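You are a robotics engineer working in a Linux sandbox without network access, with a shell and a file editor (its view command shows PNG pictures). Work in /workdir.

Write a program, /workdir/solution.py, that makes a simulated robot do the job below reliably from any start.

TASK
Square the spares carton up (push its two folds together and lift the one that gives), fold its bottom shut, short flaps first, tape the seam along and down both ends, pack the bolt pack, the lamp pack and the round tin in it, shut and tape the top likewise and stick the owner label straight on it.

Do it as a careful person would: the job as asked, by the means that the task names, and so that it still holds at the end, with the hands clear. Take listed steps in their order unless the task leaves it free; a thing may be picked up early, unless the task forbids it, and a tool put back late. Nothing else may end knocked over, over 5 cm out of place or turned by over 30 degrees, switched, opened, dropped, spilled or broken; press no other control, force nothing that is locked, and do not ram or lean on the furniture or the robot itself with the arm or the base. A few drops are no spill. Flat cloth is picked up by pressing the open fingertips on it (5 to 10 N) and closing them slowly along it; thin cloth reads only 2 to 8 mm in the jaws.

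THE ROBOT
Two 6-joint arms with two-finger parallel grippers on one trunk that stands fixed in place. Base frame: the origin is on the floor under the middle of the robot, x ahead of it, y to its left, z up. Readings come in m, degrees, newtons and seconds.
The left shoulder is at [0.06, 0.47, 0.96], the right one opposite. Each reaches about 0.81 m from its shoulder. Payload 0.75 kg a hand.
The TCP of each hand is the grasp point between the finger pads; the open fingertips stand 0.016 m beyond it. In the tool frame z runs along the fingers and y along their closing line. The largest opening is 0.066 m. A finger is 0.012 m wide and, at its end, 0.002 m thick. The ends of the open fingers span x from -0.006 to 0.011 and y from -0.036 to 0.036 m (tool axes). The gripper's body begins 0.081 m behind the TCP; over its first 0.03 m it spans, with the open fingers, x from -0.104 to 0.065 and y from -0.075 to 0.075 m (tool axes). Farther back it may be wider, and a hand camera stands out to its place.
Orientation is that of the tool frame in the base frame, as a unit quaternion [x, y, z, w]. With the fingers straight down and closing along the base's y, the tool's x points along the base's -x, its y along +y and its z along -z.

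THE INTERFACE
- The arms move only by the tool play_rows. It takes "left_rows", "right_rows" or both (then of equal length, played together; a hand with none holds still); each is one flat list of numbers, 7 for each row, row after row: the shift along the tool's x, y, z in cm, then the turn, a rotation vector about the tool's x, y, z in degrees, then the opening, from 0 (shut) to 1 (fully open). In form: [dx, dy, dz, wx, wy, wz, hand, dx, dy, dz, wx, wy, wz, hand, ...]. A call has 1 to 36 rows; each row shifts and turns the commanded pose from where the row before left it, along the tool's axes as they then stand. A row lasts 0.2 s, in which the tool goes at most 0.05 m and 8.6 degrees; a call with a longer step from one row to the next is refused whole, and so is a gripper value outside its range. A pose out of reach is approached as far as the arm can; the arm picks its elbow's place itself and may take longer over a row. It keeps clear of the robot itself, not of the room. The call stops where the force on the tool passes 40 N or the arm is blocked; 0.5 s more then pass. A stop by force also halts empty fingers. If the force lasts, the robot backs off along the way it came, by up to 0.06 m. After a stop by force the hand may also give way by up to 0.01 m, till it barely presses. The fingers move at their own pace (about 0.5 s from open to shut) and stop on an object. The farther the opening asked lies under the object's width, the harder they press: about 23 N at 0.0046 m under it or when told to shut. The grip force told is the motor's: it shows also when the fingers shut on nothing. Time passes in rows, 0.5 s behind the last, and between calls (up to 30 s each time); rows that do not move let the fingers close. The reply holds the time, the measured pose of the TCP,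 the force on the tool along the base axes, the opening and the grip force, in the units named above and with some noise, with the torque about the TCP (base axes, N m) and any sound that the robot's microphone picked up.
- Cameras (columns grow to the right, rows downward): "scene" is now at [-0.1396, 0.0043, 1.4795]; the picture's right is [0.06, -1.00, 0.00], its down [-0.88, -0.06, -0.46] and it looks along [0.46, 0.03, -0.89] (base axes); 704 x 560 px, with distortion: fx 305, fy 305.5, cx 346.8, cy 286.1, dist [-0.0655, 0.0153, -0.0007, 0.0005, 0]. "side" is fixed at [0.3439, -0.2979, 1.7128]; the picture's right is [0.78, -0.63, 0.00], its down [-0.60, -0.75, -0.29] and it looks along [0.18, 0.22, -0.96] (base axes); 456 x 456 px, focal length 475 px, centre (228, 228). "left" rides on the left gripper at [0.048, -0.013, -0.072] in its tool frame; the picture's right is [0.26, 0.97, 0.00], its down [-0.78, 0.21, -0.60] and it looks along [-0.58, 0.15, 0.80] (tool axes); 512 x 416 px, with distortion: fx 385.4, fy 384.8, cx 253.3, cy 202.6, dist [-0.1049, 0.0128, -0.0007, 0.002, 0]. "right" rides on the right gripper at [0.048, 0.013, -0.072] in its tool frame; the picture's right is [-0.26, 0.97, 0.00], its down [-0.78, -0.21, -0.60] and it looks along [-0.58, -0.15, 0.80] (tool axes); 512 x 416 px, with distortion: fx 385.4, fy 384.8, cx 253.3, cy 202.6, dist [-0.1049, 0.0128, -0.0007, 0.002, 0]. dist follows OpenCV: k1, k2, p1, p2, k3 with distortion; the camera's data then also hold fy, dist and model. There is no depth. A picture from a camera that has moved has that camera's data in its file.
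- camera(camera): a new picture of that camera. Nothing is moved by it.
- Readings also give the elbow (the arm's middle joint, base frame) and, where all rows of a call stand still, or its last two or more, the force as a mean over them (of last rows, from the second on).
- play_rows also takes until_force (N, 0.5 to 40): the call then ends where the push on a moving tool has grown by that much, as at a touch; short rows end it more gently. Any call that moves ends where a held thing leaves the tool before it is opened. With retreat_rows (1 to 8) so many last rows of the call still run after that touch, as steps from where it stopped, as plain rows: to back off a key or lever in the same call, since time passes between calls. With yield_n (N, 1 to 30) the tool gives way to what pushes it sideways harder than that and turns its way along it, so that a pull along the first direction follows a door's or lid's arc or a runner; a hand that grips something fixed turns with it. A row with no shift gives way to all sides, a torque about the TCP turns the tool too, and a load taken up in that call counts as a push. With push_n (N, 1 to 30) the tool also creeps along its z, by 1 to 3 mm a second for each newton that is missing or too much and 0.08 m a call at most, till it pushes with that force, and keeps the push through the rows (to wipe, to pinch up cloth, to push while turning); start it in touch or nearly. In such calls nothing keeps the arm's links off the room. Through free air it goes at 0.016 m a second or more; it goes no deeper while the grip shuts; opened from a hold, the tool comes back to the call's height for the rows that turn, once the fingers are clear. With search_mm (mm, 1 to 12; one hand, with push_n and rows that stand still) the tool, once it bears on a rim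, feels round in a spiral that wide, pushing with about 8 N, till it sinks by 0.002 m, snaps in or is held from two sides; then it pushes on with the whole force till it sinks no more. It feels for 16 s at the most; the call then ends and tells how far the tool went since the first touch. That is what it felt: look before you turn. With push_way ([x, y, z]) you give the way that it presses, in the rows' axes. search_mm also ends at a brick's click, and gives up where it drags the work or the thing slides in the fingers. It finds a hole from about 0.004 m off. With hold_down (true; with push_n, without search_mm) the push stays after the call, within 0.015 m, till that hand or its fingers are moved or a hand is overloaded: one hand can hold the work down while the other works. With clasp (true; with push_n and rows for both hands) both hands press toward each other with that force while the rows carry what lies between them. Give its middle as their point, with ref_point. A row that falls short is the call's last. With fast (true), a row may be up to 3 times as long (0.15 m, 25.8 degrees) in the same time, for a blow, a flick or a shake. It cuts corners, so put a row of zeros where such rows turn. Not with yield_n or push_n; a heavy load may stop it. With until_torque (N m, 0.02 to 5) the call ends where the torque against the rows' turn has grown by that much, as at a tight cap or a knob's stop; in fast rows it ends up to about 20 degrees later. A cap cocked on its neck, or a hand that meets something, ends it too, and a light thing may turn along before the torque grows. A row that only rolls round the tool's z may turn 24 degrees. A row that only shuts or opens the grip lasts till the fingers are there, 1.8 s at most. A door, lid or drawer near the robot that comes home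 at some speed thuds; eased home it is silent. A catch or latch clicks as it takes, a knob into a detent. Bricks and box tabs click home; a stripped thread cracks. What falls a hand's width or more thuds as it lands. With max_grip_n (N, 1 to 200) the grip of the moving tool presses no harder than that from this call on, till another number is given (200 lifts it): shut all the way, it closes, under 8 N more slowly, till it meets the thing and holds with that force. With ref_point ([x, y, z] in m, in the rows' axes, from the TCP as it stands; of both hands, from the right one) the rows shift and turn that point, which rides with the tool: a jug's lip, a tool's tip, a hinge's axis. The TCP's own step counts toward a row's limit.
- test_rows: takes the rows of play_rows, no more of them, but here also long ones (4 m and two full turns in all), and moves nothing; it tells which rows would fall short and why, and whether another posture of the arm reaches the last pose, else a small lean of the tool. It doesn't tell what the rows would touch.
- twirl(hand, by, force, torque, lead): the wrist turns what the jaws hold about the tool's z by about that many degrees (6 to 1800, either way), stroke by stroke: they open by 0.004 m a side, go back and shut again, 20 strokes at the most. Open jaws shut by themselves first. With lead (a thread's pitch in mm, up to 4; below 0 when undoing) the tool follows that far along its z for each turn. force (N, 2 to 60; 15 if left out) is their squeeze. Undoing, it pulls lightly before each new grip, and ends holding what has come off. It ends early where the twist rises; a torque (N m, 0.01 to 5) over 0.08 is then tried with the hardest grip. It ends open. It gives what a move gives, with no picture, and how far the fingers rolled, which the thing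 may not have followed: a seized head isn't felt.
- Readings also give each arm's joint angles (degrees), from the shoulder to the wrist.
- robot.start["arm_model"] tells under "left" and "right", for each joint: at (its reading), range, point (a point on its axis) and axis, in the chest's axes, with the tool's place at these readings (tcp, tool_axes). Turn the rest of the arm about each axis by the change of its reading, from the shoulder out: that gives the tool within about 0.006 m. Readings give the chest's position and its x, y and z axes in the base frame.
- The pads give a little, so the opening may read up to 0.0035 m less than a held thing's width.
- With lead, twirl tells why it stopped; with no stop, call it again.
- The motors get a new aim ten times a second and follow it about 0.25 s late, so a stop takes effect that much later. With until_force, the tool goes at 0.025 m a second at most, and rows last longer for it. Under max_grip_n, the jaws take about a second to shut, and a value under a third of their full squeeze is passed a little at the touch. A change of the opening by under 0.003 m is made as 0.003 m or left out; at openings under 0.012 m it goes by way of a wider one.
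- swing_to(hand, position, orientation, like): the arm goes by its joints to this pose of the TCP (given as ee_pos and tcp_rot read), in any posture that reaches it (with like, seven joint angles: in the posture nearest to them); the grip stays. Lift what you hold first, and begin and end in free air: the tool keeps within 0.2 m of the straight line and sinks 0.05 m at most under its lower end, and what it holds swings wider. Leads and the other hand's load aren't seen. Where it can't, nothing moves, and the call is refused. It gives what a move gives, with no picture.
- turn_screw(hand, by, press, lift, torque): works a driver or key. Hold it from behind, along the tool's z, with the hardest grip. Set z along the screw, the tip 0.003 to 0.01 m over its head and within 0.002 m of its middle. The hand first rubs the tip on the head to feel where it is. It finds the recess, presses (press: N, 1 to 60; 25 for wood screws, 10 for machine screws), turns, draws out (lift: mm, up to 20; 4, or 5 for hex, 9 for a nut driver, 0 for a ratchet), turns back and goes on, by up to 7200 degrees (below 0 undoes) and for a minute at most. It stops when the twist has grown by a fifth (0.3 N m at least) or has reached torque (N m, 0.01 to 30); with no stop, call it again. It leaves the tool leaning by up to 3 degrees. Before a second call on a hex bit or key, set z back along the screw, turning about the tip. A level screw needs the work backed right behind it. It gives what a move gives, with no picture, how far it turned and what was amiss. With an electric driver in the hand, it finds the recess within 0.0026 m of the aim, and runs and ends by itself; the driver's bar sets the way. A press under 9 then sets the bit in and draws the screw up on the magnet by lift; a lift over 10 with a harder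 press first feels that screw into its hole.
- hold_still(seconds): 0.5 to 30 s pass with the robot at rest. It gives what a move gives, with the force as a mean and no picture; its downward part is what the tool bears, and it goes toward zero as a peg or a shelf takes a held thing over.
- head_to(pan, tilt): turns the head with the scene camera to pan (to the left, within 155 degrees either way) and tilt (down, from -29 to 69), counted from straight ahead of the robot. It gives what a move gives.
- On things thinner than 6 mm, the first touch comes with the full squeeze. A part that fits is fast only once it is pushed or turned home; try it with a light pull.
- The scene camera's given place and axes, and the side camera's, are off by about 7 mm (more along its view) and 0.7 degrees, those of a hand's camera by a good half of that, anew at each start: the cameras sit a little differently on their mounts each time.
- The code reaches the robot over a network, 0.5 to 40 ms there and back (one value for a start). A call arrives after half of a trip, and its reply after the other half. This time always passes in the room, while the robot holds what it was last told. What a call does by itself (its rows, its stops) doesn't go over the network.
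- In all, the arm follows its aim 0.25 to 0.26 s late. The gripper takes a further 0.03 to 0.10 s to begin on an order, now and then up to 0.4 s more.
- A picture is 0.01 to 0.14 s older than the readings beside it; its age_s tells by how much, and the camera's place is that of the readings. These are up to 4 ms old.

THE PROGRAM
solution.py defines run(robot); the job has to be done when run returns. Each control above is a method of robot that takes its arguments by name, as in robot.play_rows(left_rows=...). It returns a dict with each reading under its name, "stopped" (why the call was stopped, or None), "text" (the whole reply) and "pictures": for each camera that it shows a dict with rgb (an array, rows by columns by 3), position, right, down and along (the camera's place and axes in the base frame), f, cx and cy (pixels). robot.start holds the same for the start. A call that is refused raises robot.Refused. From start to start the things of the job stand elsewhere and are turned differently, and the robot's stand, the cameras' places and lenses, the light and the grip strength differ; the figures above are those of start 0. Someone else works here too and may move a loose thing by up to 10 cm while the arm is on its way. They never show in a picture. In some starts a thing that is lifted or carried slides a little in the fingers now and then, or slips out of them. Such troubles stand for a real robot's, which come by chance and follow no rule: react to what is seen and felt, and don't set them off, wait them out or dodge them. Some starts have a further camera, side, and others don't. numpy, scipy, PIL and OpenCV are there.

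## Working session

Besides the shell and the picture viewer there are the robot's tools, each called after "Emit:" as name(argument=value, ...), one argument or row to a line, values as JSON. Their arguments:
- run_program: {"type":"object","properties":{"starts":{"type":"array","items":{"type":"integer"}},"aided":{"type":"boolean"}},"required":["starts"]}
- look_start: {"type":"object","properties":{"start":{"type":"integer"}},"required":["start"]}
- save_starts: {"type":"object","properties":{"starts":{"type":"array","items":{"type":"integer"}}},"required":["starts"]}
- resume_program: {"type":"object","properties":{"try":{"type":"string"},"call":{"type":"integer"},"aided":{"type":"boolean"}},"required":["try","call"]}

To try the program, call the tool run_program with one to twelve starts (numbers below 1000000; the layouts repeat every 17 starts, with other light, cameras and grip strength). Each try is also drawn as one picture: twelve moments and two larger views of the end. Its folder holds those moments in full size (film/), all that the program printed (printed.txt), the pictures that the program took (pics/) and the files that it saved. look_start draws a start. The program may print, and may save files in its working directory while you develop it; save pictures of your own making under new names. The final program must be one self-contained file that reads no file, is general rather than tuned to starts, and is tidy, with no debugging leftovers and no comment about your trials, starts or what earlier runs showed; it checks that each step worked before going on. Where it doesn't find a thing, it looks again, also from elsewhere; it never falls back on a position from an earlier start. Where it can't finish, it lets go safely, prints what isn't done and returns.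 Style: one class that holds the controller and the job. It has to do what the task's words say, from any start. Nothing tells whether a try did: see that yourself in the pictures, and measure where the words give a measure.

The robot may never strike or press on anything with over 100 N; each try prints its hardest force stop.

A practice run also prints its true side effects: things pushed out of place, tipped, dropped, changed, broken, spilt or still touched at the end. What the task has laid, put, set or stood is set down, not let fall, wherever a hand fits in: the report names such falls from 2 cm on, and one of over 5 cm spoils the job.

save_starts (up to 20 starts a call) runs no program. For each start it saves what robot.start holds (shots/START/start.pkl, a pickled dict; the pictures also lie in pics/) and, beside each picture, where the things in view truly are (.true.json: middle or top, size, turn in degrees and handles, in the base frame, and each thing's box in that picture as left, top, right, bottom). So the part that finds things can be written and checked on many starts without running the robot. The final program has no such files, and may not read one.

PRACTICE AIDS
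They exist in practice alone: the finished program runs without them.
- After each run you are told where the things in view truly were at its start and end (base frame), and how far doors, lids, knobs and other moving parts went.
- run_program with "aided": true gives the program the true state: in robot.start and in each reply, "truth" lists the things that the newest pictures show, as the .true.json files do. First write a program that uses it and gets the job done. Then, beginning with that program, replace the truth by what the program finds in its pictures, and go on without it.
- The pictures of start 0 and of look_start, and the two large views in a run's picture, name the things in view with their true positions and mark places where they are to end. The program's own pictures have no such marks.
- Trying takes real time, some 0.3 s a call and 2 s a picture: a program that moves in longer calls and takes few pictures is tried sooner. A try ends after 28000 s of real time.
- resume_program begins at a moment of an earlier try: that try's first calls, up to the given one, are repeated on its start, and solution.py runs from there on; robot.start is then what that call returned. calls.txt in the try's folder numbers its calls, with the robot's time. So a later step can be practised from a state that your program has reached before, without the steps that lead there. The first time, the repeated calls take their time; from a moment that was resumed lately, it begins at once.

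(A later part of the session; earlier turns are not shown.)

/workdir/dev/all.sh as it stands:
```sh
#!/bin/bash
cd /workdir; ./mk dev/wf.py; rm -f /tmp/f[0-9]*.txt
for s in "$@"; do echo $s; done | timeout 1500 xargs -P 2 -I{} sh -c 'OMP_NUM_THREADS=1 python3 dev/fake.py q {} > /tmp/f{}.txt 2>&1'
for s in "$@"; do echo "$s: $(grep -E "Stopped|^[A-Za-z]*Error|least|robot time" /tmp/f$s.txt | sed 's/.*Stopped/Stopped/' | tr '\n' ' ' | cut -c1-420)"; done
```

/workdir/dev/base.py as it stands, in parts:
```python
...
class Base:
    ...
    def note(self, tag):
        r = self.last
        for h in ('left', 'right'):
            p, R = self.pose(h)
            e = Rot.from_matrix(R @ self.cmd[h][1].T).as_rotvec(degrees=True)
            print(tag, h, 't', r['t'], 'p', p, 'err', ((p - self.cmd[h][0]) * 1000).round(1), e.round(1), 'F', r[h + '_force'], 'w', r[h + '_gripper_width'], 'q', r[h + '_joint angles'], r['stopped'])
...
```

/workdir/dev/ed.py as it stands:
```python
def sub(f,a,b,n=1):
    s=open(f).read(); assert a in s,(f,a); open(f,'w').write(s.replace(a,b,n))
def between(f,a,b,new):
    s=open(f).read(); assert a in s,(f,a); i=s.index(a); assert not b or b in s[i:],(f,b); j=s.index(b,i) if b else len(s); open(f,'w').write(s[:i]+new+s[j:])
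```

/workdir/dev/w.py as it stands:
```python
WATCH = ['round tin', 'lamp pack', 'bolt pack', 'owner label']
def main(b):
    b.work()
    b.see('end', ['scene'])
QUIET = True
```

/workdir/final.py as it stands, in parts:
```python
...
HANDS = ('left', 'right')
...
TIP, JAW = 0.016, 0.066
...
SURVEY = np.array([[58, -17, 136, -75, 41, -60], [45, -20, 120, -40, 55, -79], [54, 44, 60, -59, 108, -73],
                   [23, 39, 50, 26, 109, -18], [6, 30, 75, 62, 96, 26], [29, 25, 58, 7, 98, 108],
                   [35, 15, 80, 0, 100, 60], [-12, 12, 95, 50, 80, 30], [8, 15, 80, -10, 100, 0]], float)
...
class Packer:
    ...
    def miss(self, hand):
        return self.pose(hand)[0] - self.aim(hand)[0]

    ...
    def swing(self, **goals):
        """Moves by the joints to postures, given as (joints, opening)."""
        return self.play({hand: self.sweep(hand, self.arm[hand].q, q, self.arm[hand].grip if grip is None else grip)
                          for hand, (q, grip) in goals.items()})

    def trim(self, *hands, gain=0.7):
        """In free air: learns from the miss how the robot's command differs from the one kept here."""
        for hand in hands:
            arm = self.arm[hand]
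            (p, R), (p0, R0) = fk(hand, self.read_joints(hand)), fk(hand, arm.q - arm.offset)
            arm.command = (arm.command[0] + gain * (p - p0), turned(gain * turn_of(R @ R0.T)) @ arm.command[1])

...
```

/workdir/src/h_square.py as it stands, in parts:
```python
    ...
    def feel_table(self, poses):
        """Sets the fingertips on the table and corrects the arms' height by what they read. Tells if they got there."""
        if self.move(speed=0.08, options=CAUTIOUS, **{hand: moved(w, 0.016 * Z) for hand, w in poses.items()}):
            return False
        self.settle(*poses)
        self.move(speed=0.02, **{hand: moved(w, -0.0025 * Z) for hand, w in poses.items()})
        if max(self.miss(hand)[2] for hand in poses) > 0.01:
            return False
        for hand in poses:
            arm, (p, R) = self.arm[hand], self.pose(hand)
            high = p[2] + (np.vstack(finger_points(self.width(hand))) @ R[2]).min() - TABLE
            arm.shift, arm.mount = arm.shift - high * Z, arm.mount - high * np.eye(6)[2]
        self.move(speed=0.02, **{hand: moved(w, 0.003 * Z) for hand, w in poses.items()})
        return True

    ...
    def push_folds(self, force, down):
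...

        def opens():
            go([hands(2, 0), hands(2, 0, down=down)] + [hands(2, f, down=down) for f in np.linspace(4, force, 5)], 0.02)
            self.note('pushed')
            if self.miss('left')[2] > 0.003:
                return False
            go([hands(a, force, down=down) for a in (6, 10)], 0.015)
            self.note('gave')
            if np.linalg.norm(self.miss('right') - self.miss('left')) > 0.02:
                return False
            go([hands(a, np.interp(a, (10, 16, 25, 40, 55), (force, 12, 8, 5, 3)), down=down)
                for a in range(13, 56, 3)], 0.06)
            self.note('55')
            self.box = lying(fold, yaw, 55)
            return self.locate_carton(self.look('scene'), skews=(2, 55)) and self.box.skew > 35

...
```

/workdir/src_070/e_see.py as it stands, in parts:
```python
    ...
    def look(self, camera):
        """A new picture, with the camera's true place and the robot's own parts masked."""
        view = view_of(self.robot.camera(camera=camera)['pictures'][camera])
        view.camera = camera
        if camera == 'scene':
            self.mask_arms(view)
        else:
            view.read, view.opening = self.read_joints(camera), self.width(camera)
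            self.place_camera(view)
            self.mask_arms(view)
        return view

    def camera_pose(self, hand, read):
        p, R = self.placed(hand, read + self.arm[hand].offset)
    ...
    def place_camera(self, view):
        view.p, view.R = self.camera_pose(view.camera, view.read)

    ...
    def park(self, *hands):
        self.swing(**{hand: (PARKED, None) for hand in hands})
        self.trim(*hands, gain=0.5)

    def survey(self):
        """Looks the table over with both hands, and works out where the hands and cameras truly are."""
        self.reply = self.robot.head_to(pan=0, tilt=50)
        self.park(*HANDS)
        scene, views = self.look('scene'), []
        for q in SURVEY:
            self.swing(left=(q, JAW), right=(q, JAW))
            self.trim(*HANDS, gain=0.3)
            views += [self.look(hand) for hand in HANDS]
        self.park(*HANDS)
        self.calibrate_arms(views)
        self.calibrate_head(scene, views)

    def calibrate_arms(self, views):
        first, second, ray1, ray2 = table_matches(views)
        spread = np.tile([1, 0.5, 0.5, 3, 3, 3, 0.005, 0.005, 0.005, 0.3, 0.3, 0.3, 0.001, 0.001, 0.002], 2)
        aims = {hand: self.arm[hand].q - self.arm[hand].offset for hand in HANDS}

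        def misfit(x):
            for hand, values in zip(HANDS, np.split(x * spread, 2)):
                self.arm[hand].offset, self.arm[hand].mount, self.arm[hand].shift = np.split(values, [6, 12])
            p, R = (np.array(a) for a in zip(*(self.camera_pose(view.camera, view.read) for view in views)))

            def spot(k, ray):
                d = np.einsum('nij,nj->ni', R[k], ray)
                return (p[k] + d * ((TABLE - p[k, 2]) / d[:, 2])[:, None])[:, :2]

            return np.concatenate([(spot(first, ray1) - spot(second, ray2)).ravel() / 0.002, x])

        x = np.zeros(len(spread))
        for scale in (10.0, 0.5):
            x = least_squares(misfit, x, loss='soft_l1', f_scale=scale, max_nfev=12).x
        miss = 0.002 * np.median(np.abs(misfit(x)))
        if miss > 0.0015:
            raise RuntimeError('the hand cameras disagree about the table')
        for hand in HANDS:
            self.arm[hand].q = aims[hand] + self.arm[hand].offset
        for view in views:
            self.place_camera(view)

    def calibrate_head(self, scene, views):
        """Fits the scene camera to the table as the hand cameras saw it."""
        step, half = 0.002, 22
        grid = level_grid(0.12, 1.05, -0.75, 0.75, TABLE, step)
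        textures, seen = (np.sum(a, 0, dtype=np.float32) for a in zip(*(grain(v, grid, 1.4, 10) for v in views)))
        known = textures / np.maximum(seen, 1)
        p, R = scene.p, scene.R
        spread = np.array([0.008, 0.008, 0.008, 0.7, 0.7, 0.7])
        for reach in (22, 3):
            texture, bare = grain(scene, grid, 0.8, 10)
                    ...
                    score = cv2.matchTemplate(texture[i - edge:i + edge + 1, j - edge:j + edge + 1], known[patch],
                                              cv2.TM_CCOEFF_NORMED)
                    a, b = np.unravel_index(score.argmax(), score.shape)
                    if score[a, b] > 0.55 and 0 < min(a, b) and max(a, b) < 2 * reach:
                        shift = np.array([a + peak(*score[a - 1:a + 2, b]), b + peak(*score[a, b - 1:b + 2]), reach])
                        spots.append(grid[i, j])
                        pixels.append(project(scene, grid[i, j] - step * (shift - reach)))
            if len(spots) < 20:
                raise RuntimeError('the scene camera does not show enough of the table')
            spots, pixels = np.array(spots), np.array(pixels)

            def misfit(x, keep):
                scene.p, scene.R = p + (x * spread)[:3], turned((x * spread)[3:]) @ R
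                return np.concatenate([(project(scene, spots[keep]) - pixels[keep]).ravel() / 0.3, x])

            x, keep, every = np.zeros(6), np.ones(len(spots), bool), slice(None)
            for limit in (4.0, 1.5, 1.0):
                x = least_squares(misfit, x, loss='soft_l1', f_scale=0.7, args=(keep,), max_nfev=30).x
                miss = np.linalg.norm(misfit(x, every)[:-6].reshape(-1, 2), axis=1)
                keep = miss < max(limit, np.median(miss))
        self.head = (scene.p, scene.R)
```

```bash
cd /workdir && cat > /tmp/e3.py <<'E'
exec(open('dev/ed.py').read())
f='src/e_see.py'
sub(f,'''        """A new picture, with the camera's true place and the robot's own parts masked."""
''','''        """A new picture, with the camera's true place and the robot's own parts masked; a hand comes to rest first."""
        if camera != 'scene':
            self.reply = self.robot.hold_still(seconds=0.5)
''')
between(f,"        self.park(*HANDS)\n        scene, views","    def calibrate_arms",'''        self.park(*HANDS)
        for _ in range(3):
            scene, views = self.look('scene'), []
            for q in SURVEY:
                self.swing(left=(q, JAW), right=(q, JAW))
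                self.trim(*HANDS, gain=0.3)
                views += [self.look(hand) for hand in HANDS]
            self.park(*HANDS)
            if self.calibrate_arms(views) and self.calibrate_head(scene, views):
                return
        raise RuntimeError('the cameras disagree about the table')

''')
sub(f,'''    def calibrate_arms(self, views):
''','''    def calibrate_arms(self, views):
        """Fits the joints' errors and the cameras' mounts to the table's mottling. Tells whether they fit."""
''')
sub(f,'''        if miss > 0.0015:
            raise RuntimeError('the hand cameras disagree about the table')
''','')
sub(f,'''            self.place_camera(view)

    def calibrate_head''','''            self.place_camera(view)
        self.note(f'calibration miss {1000 * miss:.2f}', None)
        return miss < 0.0015

    def calibrate_head''')
sub(f,'as the hand cameras saw it."""','as the hand cameras saw it. Tells whether enough of it shows."""')
sub(f,"                raise RuntimeError('the scene camera does not show enough of the table')","                return False")
sub(f,"        self.head = (scene.p, scene.R)\n","        self.head = (scene.p, scene.R)\n        return True\n")
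f='src/h_square.py'
sub(f,'''        def opens():
''','''        def slipped():
            return np.linalg.norm(self.miss('right') - self.miss('left')) > 0.02

        def opens():
''')
sub(f,"if self.miss('left')[2] > 0.003:","if self.miss('left')[2] > 0.003 or slipped():")
sub(f,"            if np.linalg.norm(self.miss('right') - self.miss('left')) > 0.02:\n","            if slipped():\n")
E
cat dev/ed.py; python3 /tmp/e3.py; sed -n 1,14p src/e_see.py; sed -n 42,100p src/e_see.py; grep -h "pushed" runs/08[0134]*/printed.txt | python3 -c "
import sys,re
for l in sys.stdin:
    e=re.findall(r'e\[([^\]]*)\]',l); a,b=([int(v) for v in x.split()] for x in e[:2]); print(round(sum((p-q)**2 for p,q in zip(a,b))**.5),end=' ')"
```

```text
def sub(f,a,b,n=1):
    s=open(f).read(); assert a in s,(f,a); open(f,'w').write(s.replace(a,b,n))
def between(f,a,b,new):
    s=open(f).read(); assert a in s,(f,a); i=s.index(a); assert not b or b in s[i:],(f,b); j=s.index(b,i) if b else len(s); open(f,'w').write(s[:i]+new+s[j:])
    # ----------------------------------------------------------- calibration

    def look(self, camera):
        """A new picture, with the camera's true place and the robot's own parts masked; a hand comes to rest first."""
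        if camera != 'scene':
            self.reply = self.robot.hold_still(seconds=0.5)
        view = view_of(self.robot.camera(camera=camera)['pictures'][camera])
        view.camera = camera
        if camera == 'scene':
            self.mask_arms(view)
        else:
            view.read, view.opening = self.read_joints(camera), self.width(camera)
            self.place_camera(view)
            self.mask_arms(view)
                grow = (30 if self.head is None else 9) if own else 2 if view.camera == 'scene' else 6
                view.free &= 1 - outline_mask(view, corners, grow)

    def park(self, *hands):
        self.swing(**{hand: (PARKED, None) for hand in hands})
        self.trim(*hands, gain=0.5)

    def survey(self):
        """Looks the table over with both hands, and works out where the hands and cameras truly are."""
        self.reply = self.robot.head_to(pan=0, tilt=50)
        self.park(*HANDS)
        for _ in range(3):
            scene, views = self.look('scene'), []
            for q in SURVEY:
                self.swing(left=(q, JAW), right=(q, JAW))
                self.trim(*HANDS, gain=0.3)
                views += [self.look(hand) for hand in HANDS]
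            self.park(*HANDS)
            if self.calibrate_arms(views) and self.calibrate_head(scene, views):
                return
        raise RuntimeError('the cameras disagree about the table')

    def calibrate_arms(self, views):
        """Fits the joints' errors and the cameras' mounts to the table's mottling. Tells whether they fit."""
        first, second, ray1, ray2 = table_matches(views)
        spread = np.tile([1, 0.5, 0.5, 3, 3, 3, 0.005, 0.005, 0.005, 0.3, 0.3, 0.3, 0.001, 0.001, 0.002], 2)
        aims = {hand: self.arm[hand].q - self.arm[hand].offset for hand in HANDS}

        def misfit(x):
            for hand, values in zip(HANDS, np.split(x * spread, 2)):
                self.arm[hand].offset, self.arm[hand].mount, self.arm[hand].shift = np.split(values, [6, 12])
            p, R = (np.array(a) for a in zip(*(self.camera_pose(view.camera, view.read) for view in views)))

            def spot(k, ray):
                d = np.einsum('nij,nj->ni', R[k], ray)
                return (p[k] + d * ((TABLE - p[k, 2]) / d[:, 2])[:, None])[:, :2]

            return np.concatenate([(spot(first, ray1) - spot(second, ray2)).ravel() / 0.002, x])

        x = np.zeros(len(spread))
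        for scale in (10.0, 0.5):
            x = least_squares(misfit, x, loss='soft_l1', f_scale=scale, max_nfev=12).x
        miss = 0.002 * np.median(np.abs(misfit(x)))
        for hand in HANDS:
            self.arm[hand].q = aims[hand] + self.arm[hand].offset
        for view in views:
            self.place_camera(view)
        self.note(f'calibration miss {1000 * miss:.2f}', None)
        return miss < 0.0015

    def calibrate_head(self, scene, views):
        """Fits the scene camera to the table as the hand cameras saw it. Tells whether enough of it shows."""
        step, half = 0.002, 22
        grid = level_grid(0.12, 1.05, -0.75, 0.75, TABLE, step)
        textures, seen = (np.sum(a, 0, dtype=np.float32) for a in zip(*(grain(v, grid, 1.4, 10) for v in views)))
        known = textures / np.maximum(seen, 1)
        p, R = scene.p, scene.R
        spread = np.array([0.008, 0.008, 0.008, 0.7, 0.7, 0.7])
        for reach in (22, 3):
5 7 3 4 2 5 5 6 5 4 13 2 7 5 6 3 0 4 4 13 2 4 6 4 5 3 49 6 
```

```bash
cd /workdir && timeout 280 dev/all.sh 0 2>&1 | cut -c1-100; ./mk dev/w.py
```

```text
0: robot time 597 cpu 43 least [(120, -0.009), (121, -0.042), (122, -0.036), (123, 0.011), (124, 0.0
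```

Emit:
run_program(
  starts=[210,211,212,213,214,215,216,219,221,223],
  aided=true,
)

```text
start 210: the program ran to its end; ended at 711 s after 408 calls; force stops 0; side effects: none; picture: runs/088_start210/film.png
truly, at the start (base frame, m): spares carton middle [0.374, 0.049, 0.722], turned -81.0 degrees; bolt pack middle [0.365, 0.253, 0.737], turned 127.0 degrees; spares carton inside top [0.33, 0.042, 0.808], turned -81.0 degrees; lamp pack middle [0.275, -0.311, 0.74], turned -100.0 degrees; round tin middle [0.381, 0.454, 0.735], turned 113.0 degrees; owner label middle [0.472, 0.293, 0.795], turned -91.0 degrees; spares carton back wall middle [0.4, -0.119, 0.732], turned to 178.0 degrees (shut 90.0, open 0.0); spares carton back bottom flap middle [0.307, -0.133, 0.732], turned to 0.0 degrees (shut 90.0, open 0.0); spares carton front bottom flap middle [0.281, 0.035, 0.722], turned to 0.0 degrees (shut 90.0, open 0.0); spares carton left wall middle [0.369, 0.084, 0.729], turned to 2.0 degrees (shut 90.0, open 0.0); spares carton left bottom flap middle [0.28, 0.07, 0.729], turned to 0.0 degrees (shut 90.0, open 0.0); spares carton back top flap middle [0.492, -0.104, 0.732], turned to 0.0 degrees (shut 90.0, open 0.0); spares carton front top flap middle [0.467, 0.063, 0.722], turned to 0.0 degrees (shut 90.0, open 0.0); label feeder middle [0.498, 0.293, 0.757], turned -91.0 degrees; spares carton left top flap middle [0.457, 0.098, 0.729], turned to 0.0 degrees (shut 90.0, open 0.0); leaflet middle [0.715, 0.005, 0.853], turned -84.0 degrees
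truly, at the end (base frame, m): spares carton middle [0.388, -0.128, 0.772], turned 155.0 degrees; bolt pack middle [0.423, -0.005, 0.743], turned -109.0 degrees; lamp pack middle [0.471, -0.046, 0.747], turned 64.0 degrees; round tin middle [0.508, -0.085, 0.743], turned 114.0 degrees; owner label middle [0.405, -0.084, 0.825], turned -115.0 degrees; red tape gun middle [0.474, -0.421, 0.749], turned -8.0 degrees; label feeder middle [0.498, 0.293, 0.757], turned -91.0 degrees
truly, parts that move: spares carton back wall turns from 90 (shut) to 0 (open) degrees: 178 at the start, 82.4 to 178 on the way, 91.8 at the end; spares carton back bottom flap turns from 90 (shut) to 0 (open) degrees: 0 at the start, -15.3 to 90.3 on the way, 90 at the end; spares carton front bottom flap turns from 90 (shut) to 0 (open) degrees: 0 at the start, -0.6 to 90.4 on the way, 90 at the end; spares carton left wall turns from 90 (shut) to 0 (open) degrees: 2 at the start, 2 to 97.6 on the way, 88.2 at the end; spares carton left bottom flap turns from 90 (shut) to 0 (open) degrees: 0 at the start, -0.6 to 172 on the way, 89.7 at the end; spares carton back top flap turns from 90 (shut) to 0 (open) degrees: 0 at the start, -0.9 to 90.4 on the way, 90.2 at the end; spares carton front top flap turns from 90 (shut) to 0 (open) degrees: 0 at the start, -0.3 to 90.3 on the way, 90.3 at the end; spares carton left top flap turns from 90 (shut) to 0 (open) degrees: 0 at the start, -2.1 to 125.2 on the way, 90 at the end

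start 211: the program ran to its end; ended at 797 s after 414 calls; force stops 0; side effects: none; picture: runs/088_start211/film.png
truly, at the start (base frame, m): spares carton middle [0.428, 0.036, 0.722], turned -93.0 degrees; bolt pack middle [0.289, 0.261, 0.737], turned 62.0 degrees; spares carton inside top [0.384, 0.038, 0.808], turned -93.0 degrees; lamp pack middle [0.297, -0.363, 0.74], turned -93.0 degrees; round tin middle [0.326, 0.375, 0.735], turned -103.0 degrees; owner label middle [0.445, 0.269, 0.795], turned -92.0 degrees; label feeder middle [0.471, 0.269, 0.757], turned -92.0 degrees; spares carton back bottom flap middle [0.326, -0.129, 0.732], turned to 0.0 degrees (shut 90.0, open 0.0); spares carton back wall middle [0.42, -0.134, 0.732], turned to 178.0 degrees (shut 90.0, open 0.0); spares carton left bottom flap middle [0.34, 0.075, 0.729], turned to 0.0 degrees (shut 90.0, open 0.0); spares carton front bottom flap middle [0.335, 0.04, 0.722], turned to 0.0 degrees (shut 90.0, open 0.0); spares carton left wall middle [0.43, 0.071, 0.729], turned to 2.0 degrees (shut 90.0, open 0.0); spares carton back top flap middle [0.514, -0.138, 0.732], turned to 0.0 degrees (shut 90.0, open 0.0); spares carton left top flap middle [0.52, 0.067, 0.729], turned to 0.0 degrees (shut 90.0, open 0.0); spares carton front top flap middle [0.522, 0.031, 0.722], turned to 0.0 degrees (shut 90.0, open 0.0); red tape gun middle [0.524, -0.362, 0.749], turned 4.0 degrees
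truly, at the end (base frame, m): spares carton middle [0.381, -0.128, 0.772], turned 155.0 degrees; bolt pack middle [0.419, -0.009, 0.743], turned -115.0 degrees; spares carton inside top [0.419, -0.05, 0.728], turned 155.0 degrees; lamp pack middle [0.467, -0.044, 0.747], turned -118.0 degrees; round tin middle [0.499, -0.091, 0.743], turned 170.0 degrees; owner label middle [0.4, -0.084, 0.825], turned -114.0 degrees; label feeder middle [0.471, 0.269, 0.757], turned -91.0 degrees; red tape gun middle [0.507, -0.363, 0.749], turned -3.0 degrees
truly, parts that move: spares carton back bottom flap turns from 90 (shut) to 0 (open) degrees: 0 at the start, -17.5 to 90.3 on the way, 90 at the end; spares carton back wall turns from 90 (shut) to 0 (open) degrees: 178 at the start, 84.5 to 178 on the way, 92.2 at the end; spares carton left bottom flap turns from 90 (shut) to 0 (open) degrees: 0 at the start, -0.5 to 172 on the way, 89.7 at the end; spares carton front bottom flap turns from 90 (shut) to 0 (open) degrees: 0 at the start, -0.2 to 90.4 on the way, 90 at the end; spares carton left wall turns from 90 (shut) to 0 (open) degrees: 2 at the start, 2 to 95.5 on the way, 87.8 at the end; spares carton back top flap turns from 90 (shut) to 0 (open) degrees: 0 at the start, -1.4 to 90.4 on the way, 90.2 at the end; spares carton left top flap turns from 90 (shut) to 0 (open) degrees: 0 at the start, -2 to 126.1 on the way, 90 at the end; spares carton front top flap turns from 90 (shut) to 0 (open) degrees: 0 at the start, -0.2 to 90.3 on the way, 90.3 at the end

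start 212: the program ran to its end; ended at 737 s after 417 calls; force stops 0; side effects: none; picture: runs/088_start212/film.png
truly, at the start (base frame, m): spares carton middle [0.406, -0.004, 0.722], turned -95.0 degrees; bolt pack middle [0.295, 0.245, 0.737], turned 165.0 degrees; spares carton inside top [0.361, -0.001, 0.808], turned -95.0 degrees; lamp pack middle [0.328, -0.403, 0.74], turned -126.0 degrees; round tin middle [0.315, 0.393, 0.735], turned 36.0 degrees; owner label middle [0.485, 0.27, 0.795], turned -105.0 degrees; spares carton back bottom flap middle [0.299, -0.166, 0.732], turned to 0.0 degrees (shut 90.0, open 0.0); spares carton back wall middle [0.393, -0.174, 0.732], turned to 178.0 degrees (shut 90.0, open 0.0); label feeder middle [0.51, 0.263, 0.757], turned -105.0 degrees; spares carton front bottom flap middle [0.312, 0.003, 0.722], turned to 0.0 degrees (shut 90.0, open 0.0); spares carton left bottom flap middle [0.319, 0.038, 0.729], turned to 0.0 degrees (shut 90.0, open 0.0); spares carton left wall middle [0.409, 0.031, 0.729], turned to 2.0 degrees (shut 90.0, open 0.0); spares carton back top flap middle [0.486, -0.181, 0.732], turned to 0.0 degrees (shut 90.0, open 0.0); spares carton front top flap middle [0.499, -0.012, 0.722], turned to 0.0 degrees (shut 90.0, open 0.0); spares carton left top flap middle [0.498, 0.024, 0.729], turned to 0.0 degrees (shut 90.0, open 0.0); red tape gun middle [0.558, -0.37, 0.749], turned -9.0 degrees
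truly, at the end (base frame, m): spares carton middle [0.385, -0.125, 0.772], turned 156.0 degrees; bolt pack middle [0.418, -0.002, 0.743], turned 65.0 degrees; spares carton inside top [0.419, -0.045, 0.728], turned 156.0 degrees; lamp pack middle [0.47, -0.036, 0.747], turned -113.0 degrees; round tin middle [0.507, -0.077, 0.743], turned -46.0 degrees; owner label middle [0.405, -0.082, 0.825], turned -114.0 degrees; red tape gun middle [0.542, -0.367, 0.749], turned -8.0 degrees; label feeder middle [0.51, 0.263, 0.757], turned -105.0 degrees
truly, parts that move: spares carton back bottom flap turns from 90 (shut) to 0 (open) degrees: 0 at the start, -12.8 to 90.4 on the way, 90 at the end; spares carton back wall turns from 90 (shut) to 0 (open) degrees: 178 at the start, 85.4 to 178 on the way, 89.7 at the end; spares carton front bottom flap turns from 90 (shut) to 0 (open) degrees: 0 at the start, 0 to 90.3 on the way, 90 at the end; spares carton left bottom flap turns from 90 (shut) to 0 (open) degrees: 0 at the start, -0.1 to 172 on the way, 89.7 at the end; spares carton left wall turns from 90 (shut) to 0 (open) degrees: 2 at the start, 2 to 94.6 on the way, 90.3 at the end; spares carton back top flap turns from 90 (shut) to 0 (open) degrees: 0 at the start, -1.1 to 90.5 on the way, 90.2 at the end; spares carton front top flap turns from 90 (shut) to 0 (open) degrees: 0 at the start, -1.1 to 90.5 on the way, 90.3 at the end; spares carton left top flap turns from 90 (shut) to 0 (open) degrees: 0 at the start, -1.8 to 126.1 on the way, 90.1 at the end

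start 213: the program ran to its end; ended at 909 s after 484 calls; force stops 1, the hardest at 40 N; side effects: none; picture: runs/088_start213/film.png
truly, at the start (base frame, m): spares carton middle [0.495, 0.05, 0.722], turned -90.0 degrees; bolt pack middle [0.362, 0.458, 0.737], turned 179.0 degrees; spares carton inside top [0.45, 0.05, 0.808], turned -90.0 degrees; lamp pack middle [0.383, -0.32, 0.74], turned -93.0 degrees; round tin middle [0.424, 0.28, 0.735], turned -153.0 degrees; owner label middle [0.535, 0.265, 0.795], turned -90.0 degrees; spares carton back bottom flap middle [0.401, -0.12, 0.732], turned to 0.0 degrees (shut 90.0, open 0.0); spares carton front bottom flap middle [0.401, 0.05, 0.722], turned to 0.0 degrees (shut 90.0, open 0.0); spares carton left bottom flap middle [0.405, 0.085, 0.729], turned to 0.0 degrees (shut 90.0, open 0.0); spares carton back wall middle [0.495, -0.12, 0.732], turned to 178.0 degrees (shut 90.0, open 0.0); spares carton left wall middle [0.495, 0.085, 0.729], turned to 2.0 degrees (shut 90.0, open 0.0); label feeder middle [0.561, 0.265, 0.757], turned -90.0 degrees; spares carton back top flap middle [0.589, -0.12, 0.732], turned to 0.0 degrees (shut 90.0, open 0.0); spares carton front top flap middle [0.589, 0.05, 0.722], turned to 0.0 degrees (shut 90.0, open 0.0); spares carton left top flap middle [0.585, 0.085, 0.729], turned to 0.0 degrees (shut 90.0, open 0.0)
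truly, at the end (base frame, m): spares carton middle [0.379, -0.129, 0.772], turned 154.0 degrees; bolt pack middle [0.411, -0.008, 0.743], turned -124.0 degrees; spares carton inside top [0.417, -0.051, 0.728], turned 154.0 degrees; lamp pack middle [0.46, -0.044, 0.747], turned -117.0 degrees; round tin middle [0.495, -0.087, 0.743], turned -179.0 degrees; owner label middle [0.395, -0.086, 0.825], turned -116.0 degrees; red tape gun middle [0.573, -0.398, 0.749], turned -7.0 degrees; label feeder middle [0.561, 0.265, 0.757], turned -90.0 degrees
truly, parts that move: spares carton back bottom flap turns from 90 (shut) to 0 (open) degrees: 0 at the start, -17.4 to 90.3 on the way, 90 at the end; spares carton front bottom flap turns from 90 (shut) to 0 (open) degrees: 0 at the start, -1.2 to 90.4 on the way, 90 at the end; spares carton left bottom flap turns from 90 (shut) to 0 (open) degrees: 0 at the start, -0.6 to 172 on the way, 89.7 at the end; spares carton back wall turns from 90 (shut) to 0 (open) degrees: 178 at the start, 82.8 to 178 on the way, 92.3 at the end; spares carton left wall turns from 90 (shut) to 0 (open) degrees: 2 at the start, 2 to 97.2 on the way, 87.7 at the end; spares carton back top flap turns from 90 (shut) to 0 (open) degrees: 0 at the start, -1.2 to 90.4 on the way, 90.2 at the end; spares carton front top flap turns from 90 (shut) to 0 (open) degrees: 0 at the start, -1.2 to 90.3 on the way, 90.3 at the end; spares carton left top flap turns from 90 (shut) to 0 (open) degrees: 0 at the start, -2.1 to 126.1 on the way, 90 at the end

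start 214: the program ran to its end; ended at 660 s after 393 calls; force stops 1, the hardest at 40 N; side effects: none; picture: runs/088_start214/film.png
truly, at the start (base frame, m): spares carton middle [0.411, 0.059, 0.722], turned -83.0 degrees; bolt pack middle [0.495, 0.247, 0.737], turned 156.0 degrees; spares carton inside top [0.367, 0.053, 0.808], turned -83.0 degrees; lamp pack middle [0.368, -0.339, 0.74], turned -84.0 degrees; round tin middle [0.356, 0.331, 0.735], turned 24.0 degrees; owner label middle [0.609, 0.27, 0.795], turned -101.0 degrees; spares carton back bottom flap middle [0.339, -0.121, 0.732], turned to 0.0 degrees (shut 90.0, open 0.0); spares carton front bottom flap middle [0.318, 0.047, 0.722], turned to 0.0 degrees (shut 90.0, open 0.0); spares carton left bottom flap middle [0.317, 0.082, 0.729], turned to 0.0 degrees (shut 90.0, open 0.0); spares carton back wall middle [0.432, -0.11, 0.732], turned to 178.0 degrees (shut 90.0, open 0.0); spares carton left wall middle [0.406, 0.094, 0.729], turned to 2.0 degrees (shut 90.0, open 0.0); spares carton back top flap middle [0.525, -0.098, 0.732], turned to 0.0 degrees (shut 90.0, open 0.0); label feeder middle [0.635, 0.265, 0.757], turned -101.0 degrees; spares carton left top flap middle [0.496, 0.105, 0.729], turned to 0.0 degrees (shut 90.0, open 0.0); spares carton front top flap middle [0.504, 0.071, 0.722], turned to 0.0 degrees (shut 90.0, open 0.0)
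truly, at the end (base frame, m): spares carton middle [0.385, -0.056, 0.772], turned 135.0 degrees; bolt pack middle [0.454, 0.053, 0.743], turned -133.0 degrees; spares carton inside top [0.445, 0.006, 0.728], turned 135.0 degrees; lamp pack middle [0.49, 0.001, 0.747], turned 45.0 degrees; round tin middle [0.51, -0.049, 0.743], turned -83.0 degrees; owner label middle [0.609, 0.27, 0.795], turned -101.0 degrees
truly, parts that move: spares carton back bottom flap turns from 90 (shut) to 0 (open) degrees: 0 at the start, -17.5 to 90.3 on the way, 90 at the end; spares carton front bottom flap turns from 90 (shut) to 0 (open) degrees: 0 at the start, -0.4 to 90.5 on the way, 90 at the end; spares carton left bottom flap turns from 90 (shut) to 0 (open) degrees: 0 at the start, -0.6 to 172 on the way, 89.7 at the end; spares carton back wall turns from 90 (shut) to 0 (open) degrees: 178 at the start, 82.8 to 178 on the way, 92.1 at the end; spares carton left wall turns from 90 (shut) to 0 (open) degrees: 2 at the start, 2 to 97.2 on the way, 87.9 at the end; spares carton back top flap turns from 90 (shut) to 0 (open) degrees: 0 at the start, -2.2 to 90.4 on the way, 53.4 at the end; spares carton left top flap turns from 90 (shut) to 0 (open) degrees: 0 at the start, -2 to 126 on the way, 88.8 at the end; spares carton front top flap turns from 90 (shut) to 0 (open) degrees: 0 at the start, -1.6 to 90.3 on the way, 48.7 at the end

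start 215: the program ran to its end; ended at 767 s after 432 calls; force stops 0; side effects: none; picture: runs/088_start215/film.png
truly, at the start (base frame, m): spares carton middle [0.462, -0.009, 0.722], turned -79.0 degrees; bolt pack middle [0.342, 0.284, 0.737], turned 158.0 degrees; spares carton inside top [0.418, -0.017, 0.808], turned -79.0 degrees; lamp pack middle [0.304, -0.367, 0.74], turned -83.0 degrees; round tin middle [0.38, 0.422, 0.735], turned -130.0 degrees; owner label middle [0.508, 0.265, 0.795], turned -58.0 degrees; spares carton front bottom flap middle [0.37, -0.026, 0.722], turned to 0.0 degrees (shut 90.0, open 0.0); spares carton left bottom flap middle [0.367, 0.009, 0.729], turned to 0.0 degrees (shut 90.0, open 0.0); spares carton back bottom flap middle [0.401, -0.193, 0.732], turned to 0.0 degrees (shut 90.0, open 0.0); label feeder middle [0.53, 0.279, 0.757], turned -58.0 degrees; spares carton left wall middle [0.456, 0.025, 0.729], turned to 2.0 degrees (shut 90.0, open 0.0); spares carton back wall middle [0.494, -0.176, 0.732], turned to 178.0 degrees (shut 90.0, open 0.0); spares carton left top flap middle [0.544, 0.042, 0.729], turned to 0.0 degrees (shut 90.0, open 0.0); spares carton front top flap middle [0.554, 0.008, 0.722], turned to 0.0 degrees (shut 90.0, open 0.0); spares carton back top flap middle [0.586, -0.159, 0.732], turned to 0.0 degrees (shut 90.0, open 0.0); red tape gun middle [0.514, -0.401, 0.749], turned 8.0 degrees
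truly, at the end (base frame, m): spares carton middle [0.385, -0.123, 0.772], turned 156.0 degrees; bolt pack middle [0.416, -0.008, 0.743], turned -123.0 degrees; spares carton inside top [0.42, -0.043, 0.728], turned 156.0 degrees; lamp pack middle [0.469, -0.04, 0.747], turned 67.0 degrees; round tin middle [0.506, -0.079, 0.743], turned -128.0 degrees; owner label middle [0.405, -0.08, 0.825], turned -114.0 degrees; red tape gun middle [0.5, -0.417, 0.749], turned -13.0 degrees; label feeder middle [0.53, 0.279, 0.757], turned -58.0 degrees
truly, parts that move: spares carton front bottom flap turns from 90 (shut) to 0 (open) degrees: 0 at the start, -0.3 to 90.4 on the way, 90 at the end; spares carton left bottom flap turns from 90 (shut) to 0 (open) degrees: 0 at the start, -0.2 to 172 on the way, 89.7 at the end; spares carton back bottom flap turns from 90 (shut) to 0 (open) degrees: 0 at the start, -17.6 to 90.4 on the way, 90 at the end; spares carton left wall turns from 90 (shut) to 0 (open) degrees: 2 at the start, 2 to 97.9 on the way, 89.6 at the end; spares carton back wall turns from 90 (shut) to 0 (open) degrees: 178 at the start, 82.1 to 178 on the way, 90.4 at the end; spares carton left top flap turns from 90 (shut) to 0 (open) degrees: 0 at the start, -2.1 to 125.5 on the way, 90 at the end; spares carton front top flap turns from 90 (shut) to 0 (open) degrees: 0 at the start, -1.3 to 90.4 on the way, 90.3 at the end; spares carton back top flap turns from 90 (shut) to 0 (open) degrees: 0 at the start, -1.2 to 90.4 on the way, 90.2 at the end

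start 216: the program ran to its end; ended at 801 s after 457 calls; force stops 0; side effects: none; picture: runs/088_start216/film.png
truly, at the start (base frame, m): spares carton middle [0.46, 0.045, 0.722], turned -93.0 degrees; bolt pack middle [0.575, 0.396, 0.737], turned 21.0 degrees; spares carton inside top [0.415, 0.048, 0.808], turned -93.0 degrees; lamp pack middle [0.393, -0.315, 0.74], turned -121.0 degrees; round tin middle [0.452, 0.327, 0.735], turned 133.0 degrees; owner label middle [0.544, 0.26, 0.795], turned -90.0 degrees; spares carton back bottom flap middle [0.356, -0.119, 0.732], turned to 0.0 degrees (shut 90.0, open 0.0); spares carton front bottom flap middle [0.366, 0.051, 0.722], turned to 0.0 degrees (shut 90.0, open 0.0); spares carton back wall middle [0.45, -0.124, 0.732], turned to 178.0 degrees (shut 90.0, open 0.0); spares carton left bottom flap middle [0.372, 0.086, 0.729], turned to 0.0 degrees (shut 90.0, open 0.0); label feeder middle [0.57, 0.26, 0.757], turned -90.0 degrees; spares carton left wall middle [0.462, 0.08, 0.729], turned to 2.0 degrees (shut 90.0, open 0.0); spares carton back top flap middle [0.543, -0.13, 0.732], turned to 0.0 degrees (shut 90.0, open 0.0); spares carton front top flap middle [0.553, 0.04, 0.722], turned to 0.0 degrees (shut 90.0, open 0.0); spares carton left top flap middle [0.552, 0.075, 0.729], turned to 0.0 degrees (shut 90.0, open 0.0)
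truly, at the end (base frame, m): spares carton middle [0.38, -0.128, 0.772], turned 155.0 degrees; bolt pack middle [0.413, -0.006, 0.743], turned 67.0 degrees; spares carton inside top [0.417, -0.049, 0.728], turned 155.0 degrees; lamp pack middle [0.465, -0.041, 0.747], turned -117.0 degrees; round tin middle [0.499, -0.085, 0.743], turned 104.0 degrees; owner label middle [0.397, -0.085, 0.825], turned -115.0 degrees
truly, parts that move: spares carton back bottom flap turns from 90 (shut) to 0 (open) degrees: 0 at the start, -14.7 to 90.3 on the way, 90 at the end; spares carton front bottom flap turns from 90 (shut) to 0 (open) degrees: 0 at the start, -0.9 to 90.4 on the way, 90 at the end; spares carton back wall turns from 90 (shut) to 0 (open) degrees: 178 at the start, 84.4 to 178 on the way, 92.2 at the end; spares carton left bottom flap turns from 90 (shut) to 0 (open) degrees: 0 at the start, -0.2 to 172 on the way, 89.7 at the end; spares carton left wall turns from 90 (shut) to 0 (open) degrees: 2 at the start, 2 to 95.6 on the way, 87.8 at the end; spares carton back top flap turns from 90 (shut) to 0 (open) degrees: 0 at the start, -0.9 to 90.4 on the way, 90.2 at the end; spares carton front top flap turns from 90 (shut) to 0 (open) degrees: 0 at the start, -1.2 to 90.3 on the way, 90.3 at the end; spares carton left top flap turns from 90 (shut) to 0 (open) degrees: 0 at the start, -1.9 to 126 on the way, 90 at the end

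start 219: the program ran to its end; ended at 241 s after 113 calls; force stops 0; side effects: none; picture: runs/088_start219/film.png
truly, at the start (base frame, m): spares carton middle [0.495, 0.05, 0.722], turned -90.0 degrees; bolt pack middle [0.391, 0.249, 0.737], turned 104.0 degrees; spares carton inside top [0.45, 0.05, 0.808], turned -90.0 degrees; lamp pack middle [0.383, -0.32, 0.74], turned -93.0 degrees; round tin middle [0.432, 0.443, 0.735], turned -144.0 degrees; owner label middle [0.535, 0.265, 0.795], turned -90.0 degrees; label feeder middle [0.561, 0.265, 0.757], turned -90.0 degrees; spares carton back bottom flap middle [0.401, -0.12, 0.732], turned to 0.0 degrees (shut 90.0, open 0.0); spares carton front bottom flap middle [0.401, 0.05, 0.722], turned to 0.0 degrees (shut 90.0, open 0.0); spares carton back wall middle [0.495, -0.12, 0.732], turned to 178.0 degrees (shut 90.0, open 0.0); spares carton left bottom flap middle [0.405, 0.085, 0.729], turned to 0.0 degrees (shut 90.0, open 0.0); spares carton left wall middle [0.495, 0.085, 0.729], turned to 2.0 degrees (shut 90.0, open 0.0); spares carton left top flap middle [0.585, 0.085, 0.729], turned to 0.0 degrees (shut 90.0, open 0.0); spares carton back top flap middle [0.589, -0.12, 0.732], turned to 0.0 degrees (shut 90.0, open 0.0)
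truly, at the end (base frame, m): spares carton middle [0.409, -0.062, 0.856], turned -2.0 degrees; bolt pack middle [0.391, 0.249, 0.737], turned 104.0 degrees; spares carton inside top [0.412, 0.024, 0.901], turned -2.0 degrees; lamp pack middle [0.346, -0.369, 0.74], turned -94.0 degrees; round tin middle [0.432, 0.443, 0.735], turned -144.0 degrees; owner label middle [0.535, 0.265, 0.795], turned -90.0 degrees; red tape gun middle [0.569, -0.371, 0.749], turned 10.0 degrees; spares carton front bottom flap middle [0.409, -0.061, 0.95], turned to 1.4 degrees (shut 90.0, open 0.0); label feeder middle [0.561, 0.265, 0.757], turned -90.0 degrees
truly, parts that move: spares carton back bottom flap turns from 90 (shut) to 0 (open) degrees: 0 at the start, -18.5 to 1.6 on the way, -3.2 at the end; spares carton front bottom flap turns from 90 (shut) to 0 (open) degrees: 0 at the start, -1.4 to 5.5 on the way, 1.4 at the end; spares carton back wall turns from 90 (shut) to 0 (open) degrees: 178 at the start, 82.9 to 178 on the way, 126.7 at the end; spares carton left bottom flap turns from 90 (shut) to 0 (open) degrees: 0 at the start, -2.8 to 1.5 on the way, -1.4 at the end; spares carton left wall turns from 90 (shut) to 0 (open) degrees: 2 at the start, 2 to 97.1 on the way, 53.3 at the end; spares carton left top flap turns from 90 (shut) to 0 (open) degrees: 0 at the start, -2.1 to 0 on the way, -1.2 at the end; spares carton back top flap turns from 90 (shut) to 0 (open) degrees: 0 at the start, -1.4 to 1.5 on the way, -1.1 at the end; spares carton front top flap turns from 90 (shut) to 0 (open) degrees: 0 at the start, -4 to 2.5 on the way, -0.3 at the end

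start 221: the program ran to its end; ended at 794 s after 408 calls; force stops 0; side effects: none; picture: runs/088_start221/film.png
truly, at the start (base frame, m): spares carton middle [0.477, 0.029, 0.722], turned -89.0 degrees; bolt pack middle [0.457, 0.393, 0.737], turned 155.0 degrees; spares carton inside top [0.432, 0.028, 0.808], turned -89.0 degrees; lamp pack middle [0.377, -0.319, 0.74], turned -97.0 degrees; round tin middle [0.397, 0.298, 0.735], turned -112.0 degrees; owner label middle [0.508, 0.259, 0.795], turned -90.0 degrees; spares carton back bottom flap middle [0.386, -0.143, 0.732], turned to 0.0 degrees (shut 90.0, open 0.0); spares carton front bottom flap middle [0.383, 0.027, 0.722], turned to 0.0 degrees (shut 90.0, open 0.0); spares carton right bottom flap middle [0.39, -0.178, 0.725], turned to -0.0 degrees (shut 90.0, open 0.0); spares carton left bottom flap middle [0.386, 0.063, 0.729], turned to 0.0 degrees (shut 90.0, open 0.0); spares carton back wall middle [0.48, -0.141, 0.732], turned to 178.0 degrees (shut 90.0, open 0.0); spares carton right wall middle [0.48, -0.176, 0.725], turned to 2.0 degrees (shut 90.0, open 0.0); spares carton left wall middle [0.476, 0.064, 0.729], turned to 2.0 degrees (shut 90.0, open 0.0); spares carton back top flap middle [0.573, -0.14, 0.732], turned to 0.0 degrees (shut 90.0, open 0.0); spares carton front top flap middle [0.571, 0.03, 0.722], turned to 0.0 degrees (shut 90.0, open 0.0); spares carton right top flap middle [0.57, -0.175, 0.725], turned to -0.0 degrees (shut 90.0, open 0.0)
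truly, at the end (base frame, m): spares carton middle [0.383, -0.129, 0.772], turned 155.0 degrees; bolt pack middle [0.416, -0.007, 0.743], turned -106.0 degrees; spares carton inside top [0.42, -0.05, 0.728], turned 155.0 degrees; lamp pack middle [0.466, -0.044, 0.747], turned -117.0 degrees; round tin middle [0.502, -0.085, 0.743], turned -135.0 degrees; owner label middle [0.402, -0.084, 0.825], turned -115.0 degrees; label feeder middle [0.534, 0.259, 0.757], turned -90.0 degrees
truly, parts that move: spares carton back bottom flap turns from 90 (shut) to 0 (open) degrees: 0 at the start, -17 to 90.3 on the way, 90 at the end; spares carton front bottom flap turns from 90 (shut) to 0 (open) degrees: 0 at the start, 0 to 90.4 on the way, 90 at the end; spares carton right bottom flap turns from 90 (shut) to 0 (open) degrees: -0 at the start, -0.3 to 126.8 on the way, 89.7 at the end; spares carton left bottom flap turns from 90 (shut) to 0 (open) degrees: 0 at the start, -0.2 to 172 on the way, 89.7 at the end; spares carton back wall turns from 90 (shut) to 0 (open) degrees: 178 at the start, 84.8 to 178 on the way, 92.2 at the end; spares carton right wall turns from 90 (shut) to 0 (open) degrees: 2 at the start, 2 to 95.2 on the way, 87.8 at the end; spares carton left wall turns from 90 (shut) to 0 (open) degrees: 2 at the start, 2 to 95.2 on the way, 87.8 at the end; spares carton back top flap turns from 90 (shut) to 0 (open) degrees: 0 at the start, -2.1 to 90.4 on the way, 90.2 at the end

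start 223: the program ran to its end; ended at 774 s after 430 calls; force stops 0; side effects: none; picture: runs/088_start223/film.png
truly, at the start (base frame, m): spares carton middle [0.495, 0.05, 0.722], turned -90.0 degrees; bolt pack middle [0.512, 0.404, 0.737], turned 94.0 degrees; spares carton inside top [0.45, 0.05, 0.808], turned -90.0 degrees; lamp pack middle [0.359, -0.394, 0.74], turned -92.0 degrees; round tin middle [0.366, 0.248, 0.735], turned -16.0 degrees; owner label middle [0.535, 0.265, 0.795], turned -90.0 degrees; spares carton back bottom flap middle [0.401, -0.12, 0.732], turned to 0.0 degrees (shut 90.0, open 0.0); spares carton right bottom flap middle [0.405, -0.155, 0.725], turned to -0.0 degrees (shut 90.0, open 0.0); spares carton front bottom flap middle [0.401, 0.05, 0.722], turned to 0.0 degrees (shut 90.0, open 0.0); spares carton left bottom flap middle [0.405, 0.085, 0.729], turned to 0.0 degrees (shut 90.0, open 0.0); label feeder middle [0.561, 0.265, 0.757], turned -90.0 degrees; spares carton back wall middle [0.495, -0.12, 0.732], turned to 178.0 degrees (shut 90.0, open 0.0); spares carton right wall middle [0.495, -0.155, 0.725], turned to 2.0 degrees (shut 90.0, open 0.0); spares carton left wall middle [0.495, 0.085, 0.729], turned to 2.0 degrees (shut 90.0, open 0.0); spares carton back top flap middle [0.589, -0.12, 0.732], turned to 0.0 degrees (shut 90.0, open 0.0); spares carton left top flap middle [0.585, 0.085, 0.729], turned to 0.0 degrees (shut 90.0, open 0.0)
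truly, at the end (base frame, m): spares carton middle [0.376, -0.132, 0.772], turned 154.0 degrees; bolt pack middle [0.408, -0.009, 0.743], turned -114.0 degrees; spares carton inside top [0.414, -0.054, 0.728], turned 154.0 degrees; lamp pack middle [0.462, -0.044, 0.747], turned -117.0 degrees; round tin middle [0.496, -0.088, 0.743], turned -69.0 degrees; owner label middle [0.394, -0.085, 0.825], turned -116.0 degrees; red tape gun middle [0.552, -0.386, 0.749], turned -5.0 degrees
truly, parts that move: spares carton back bottom flap turns from 90 (shut) to 0 (open) degrees: 0 at the start, -13.2 to 90.3 on the way, 90 at the end; spares carton right bottom flap turns from 90 (shut) to 0 (open) degrees: -0 at the start, -1 to 126.2 on the way, 89.7 at the end; spares carton front bottom flap turns from 90 (shut) to 0 (open) degrees: 0 at the start, -0.8 to 90.4 on the way, 90 at the end; spares carton left bottom flap turns from 90 (shut) to 0 (open) degrees: 0 at the start, -0.3 to 172 on the way, 89.7 at the end; spares carton back wall turns from 90 (shut) to 0 (open) degrees: 178 at the start, 84.8 to 178 on the way, 92.3 at the end; spares carton right wall turns from 90 (shut) to 0 (open) degrees: 2 at the start, 2 to 95.2 on the way, 87.8 at the end; spares carton left wall turns from 90 (shut) to 0 (open) degrees: 2 at the start, 2 to 95.2 on the way, 87.8 at the end; spares carton back top flap turns from 90 (shut) to 0 (open) degrees: 0 at the start, -1.3 to 90.4 on the way, 90.2 at the end
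```

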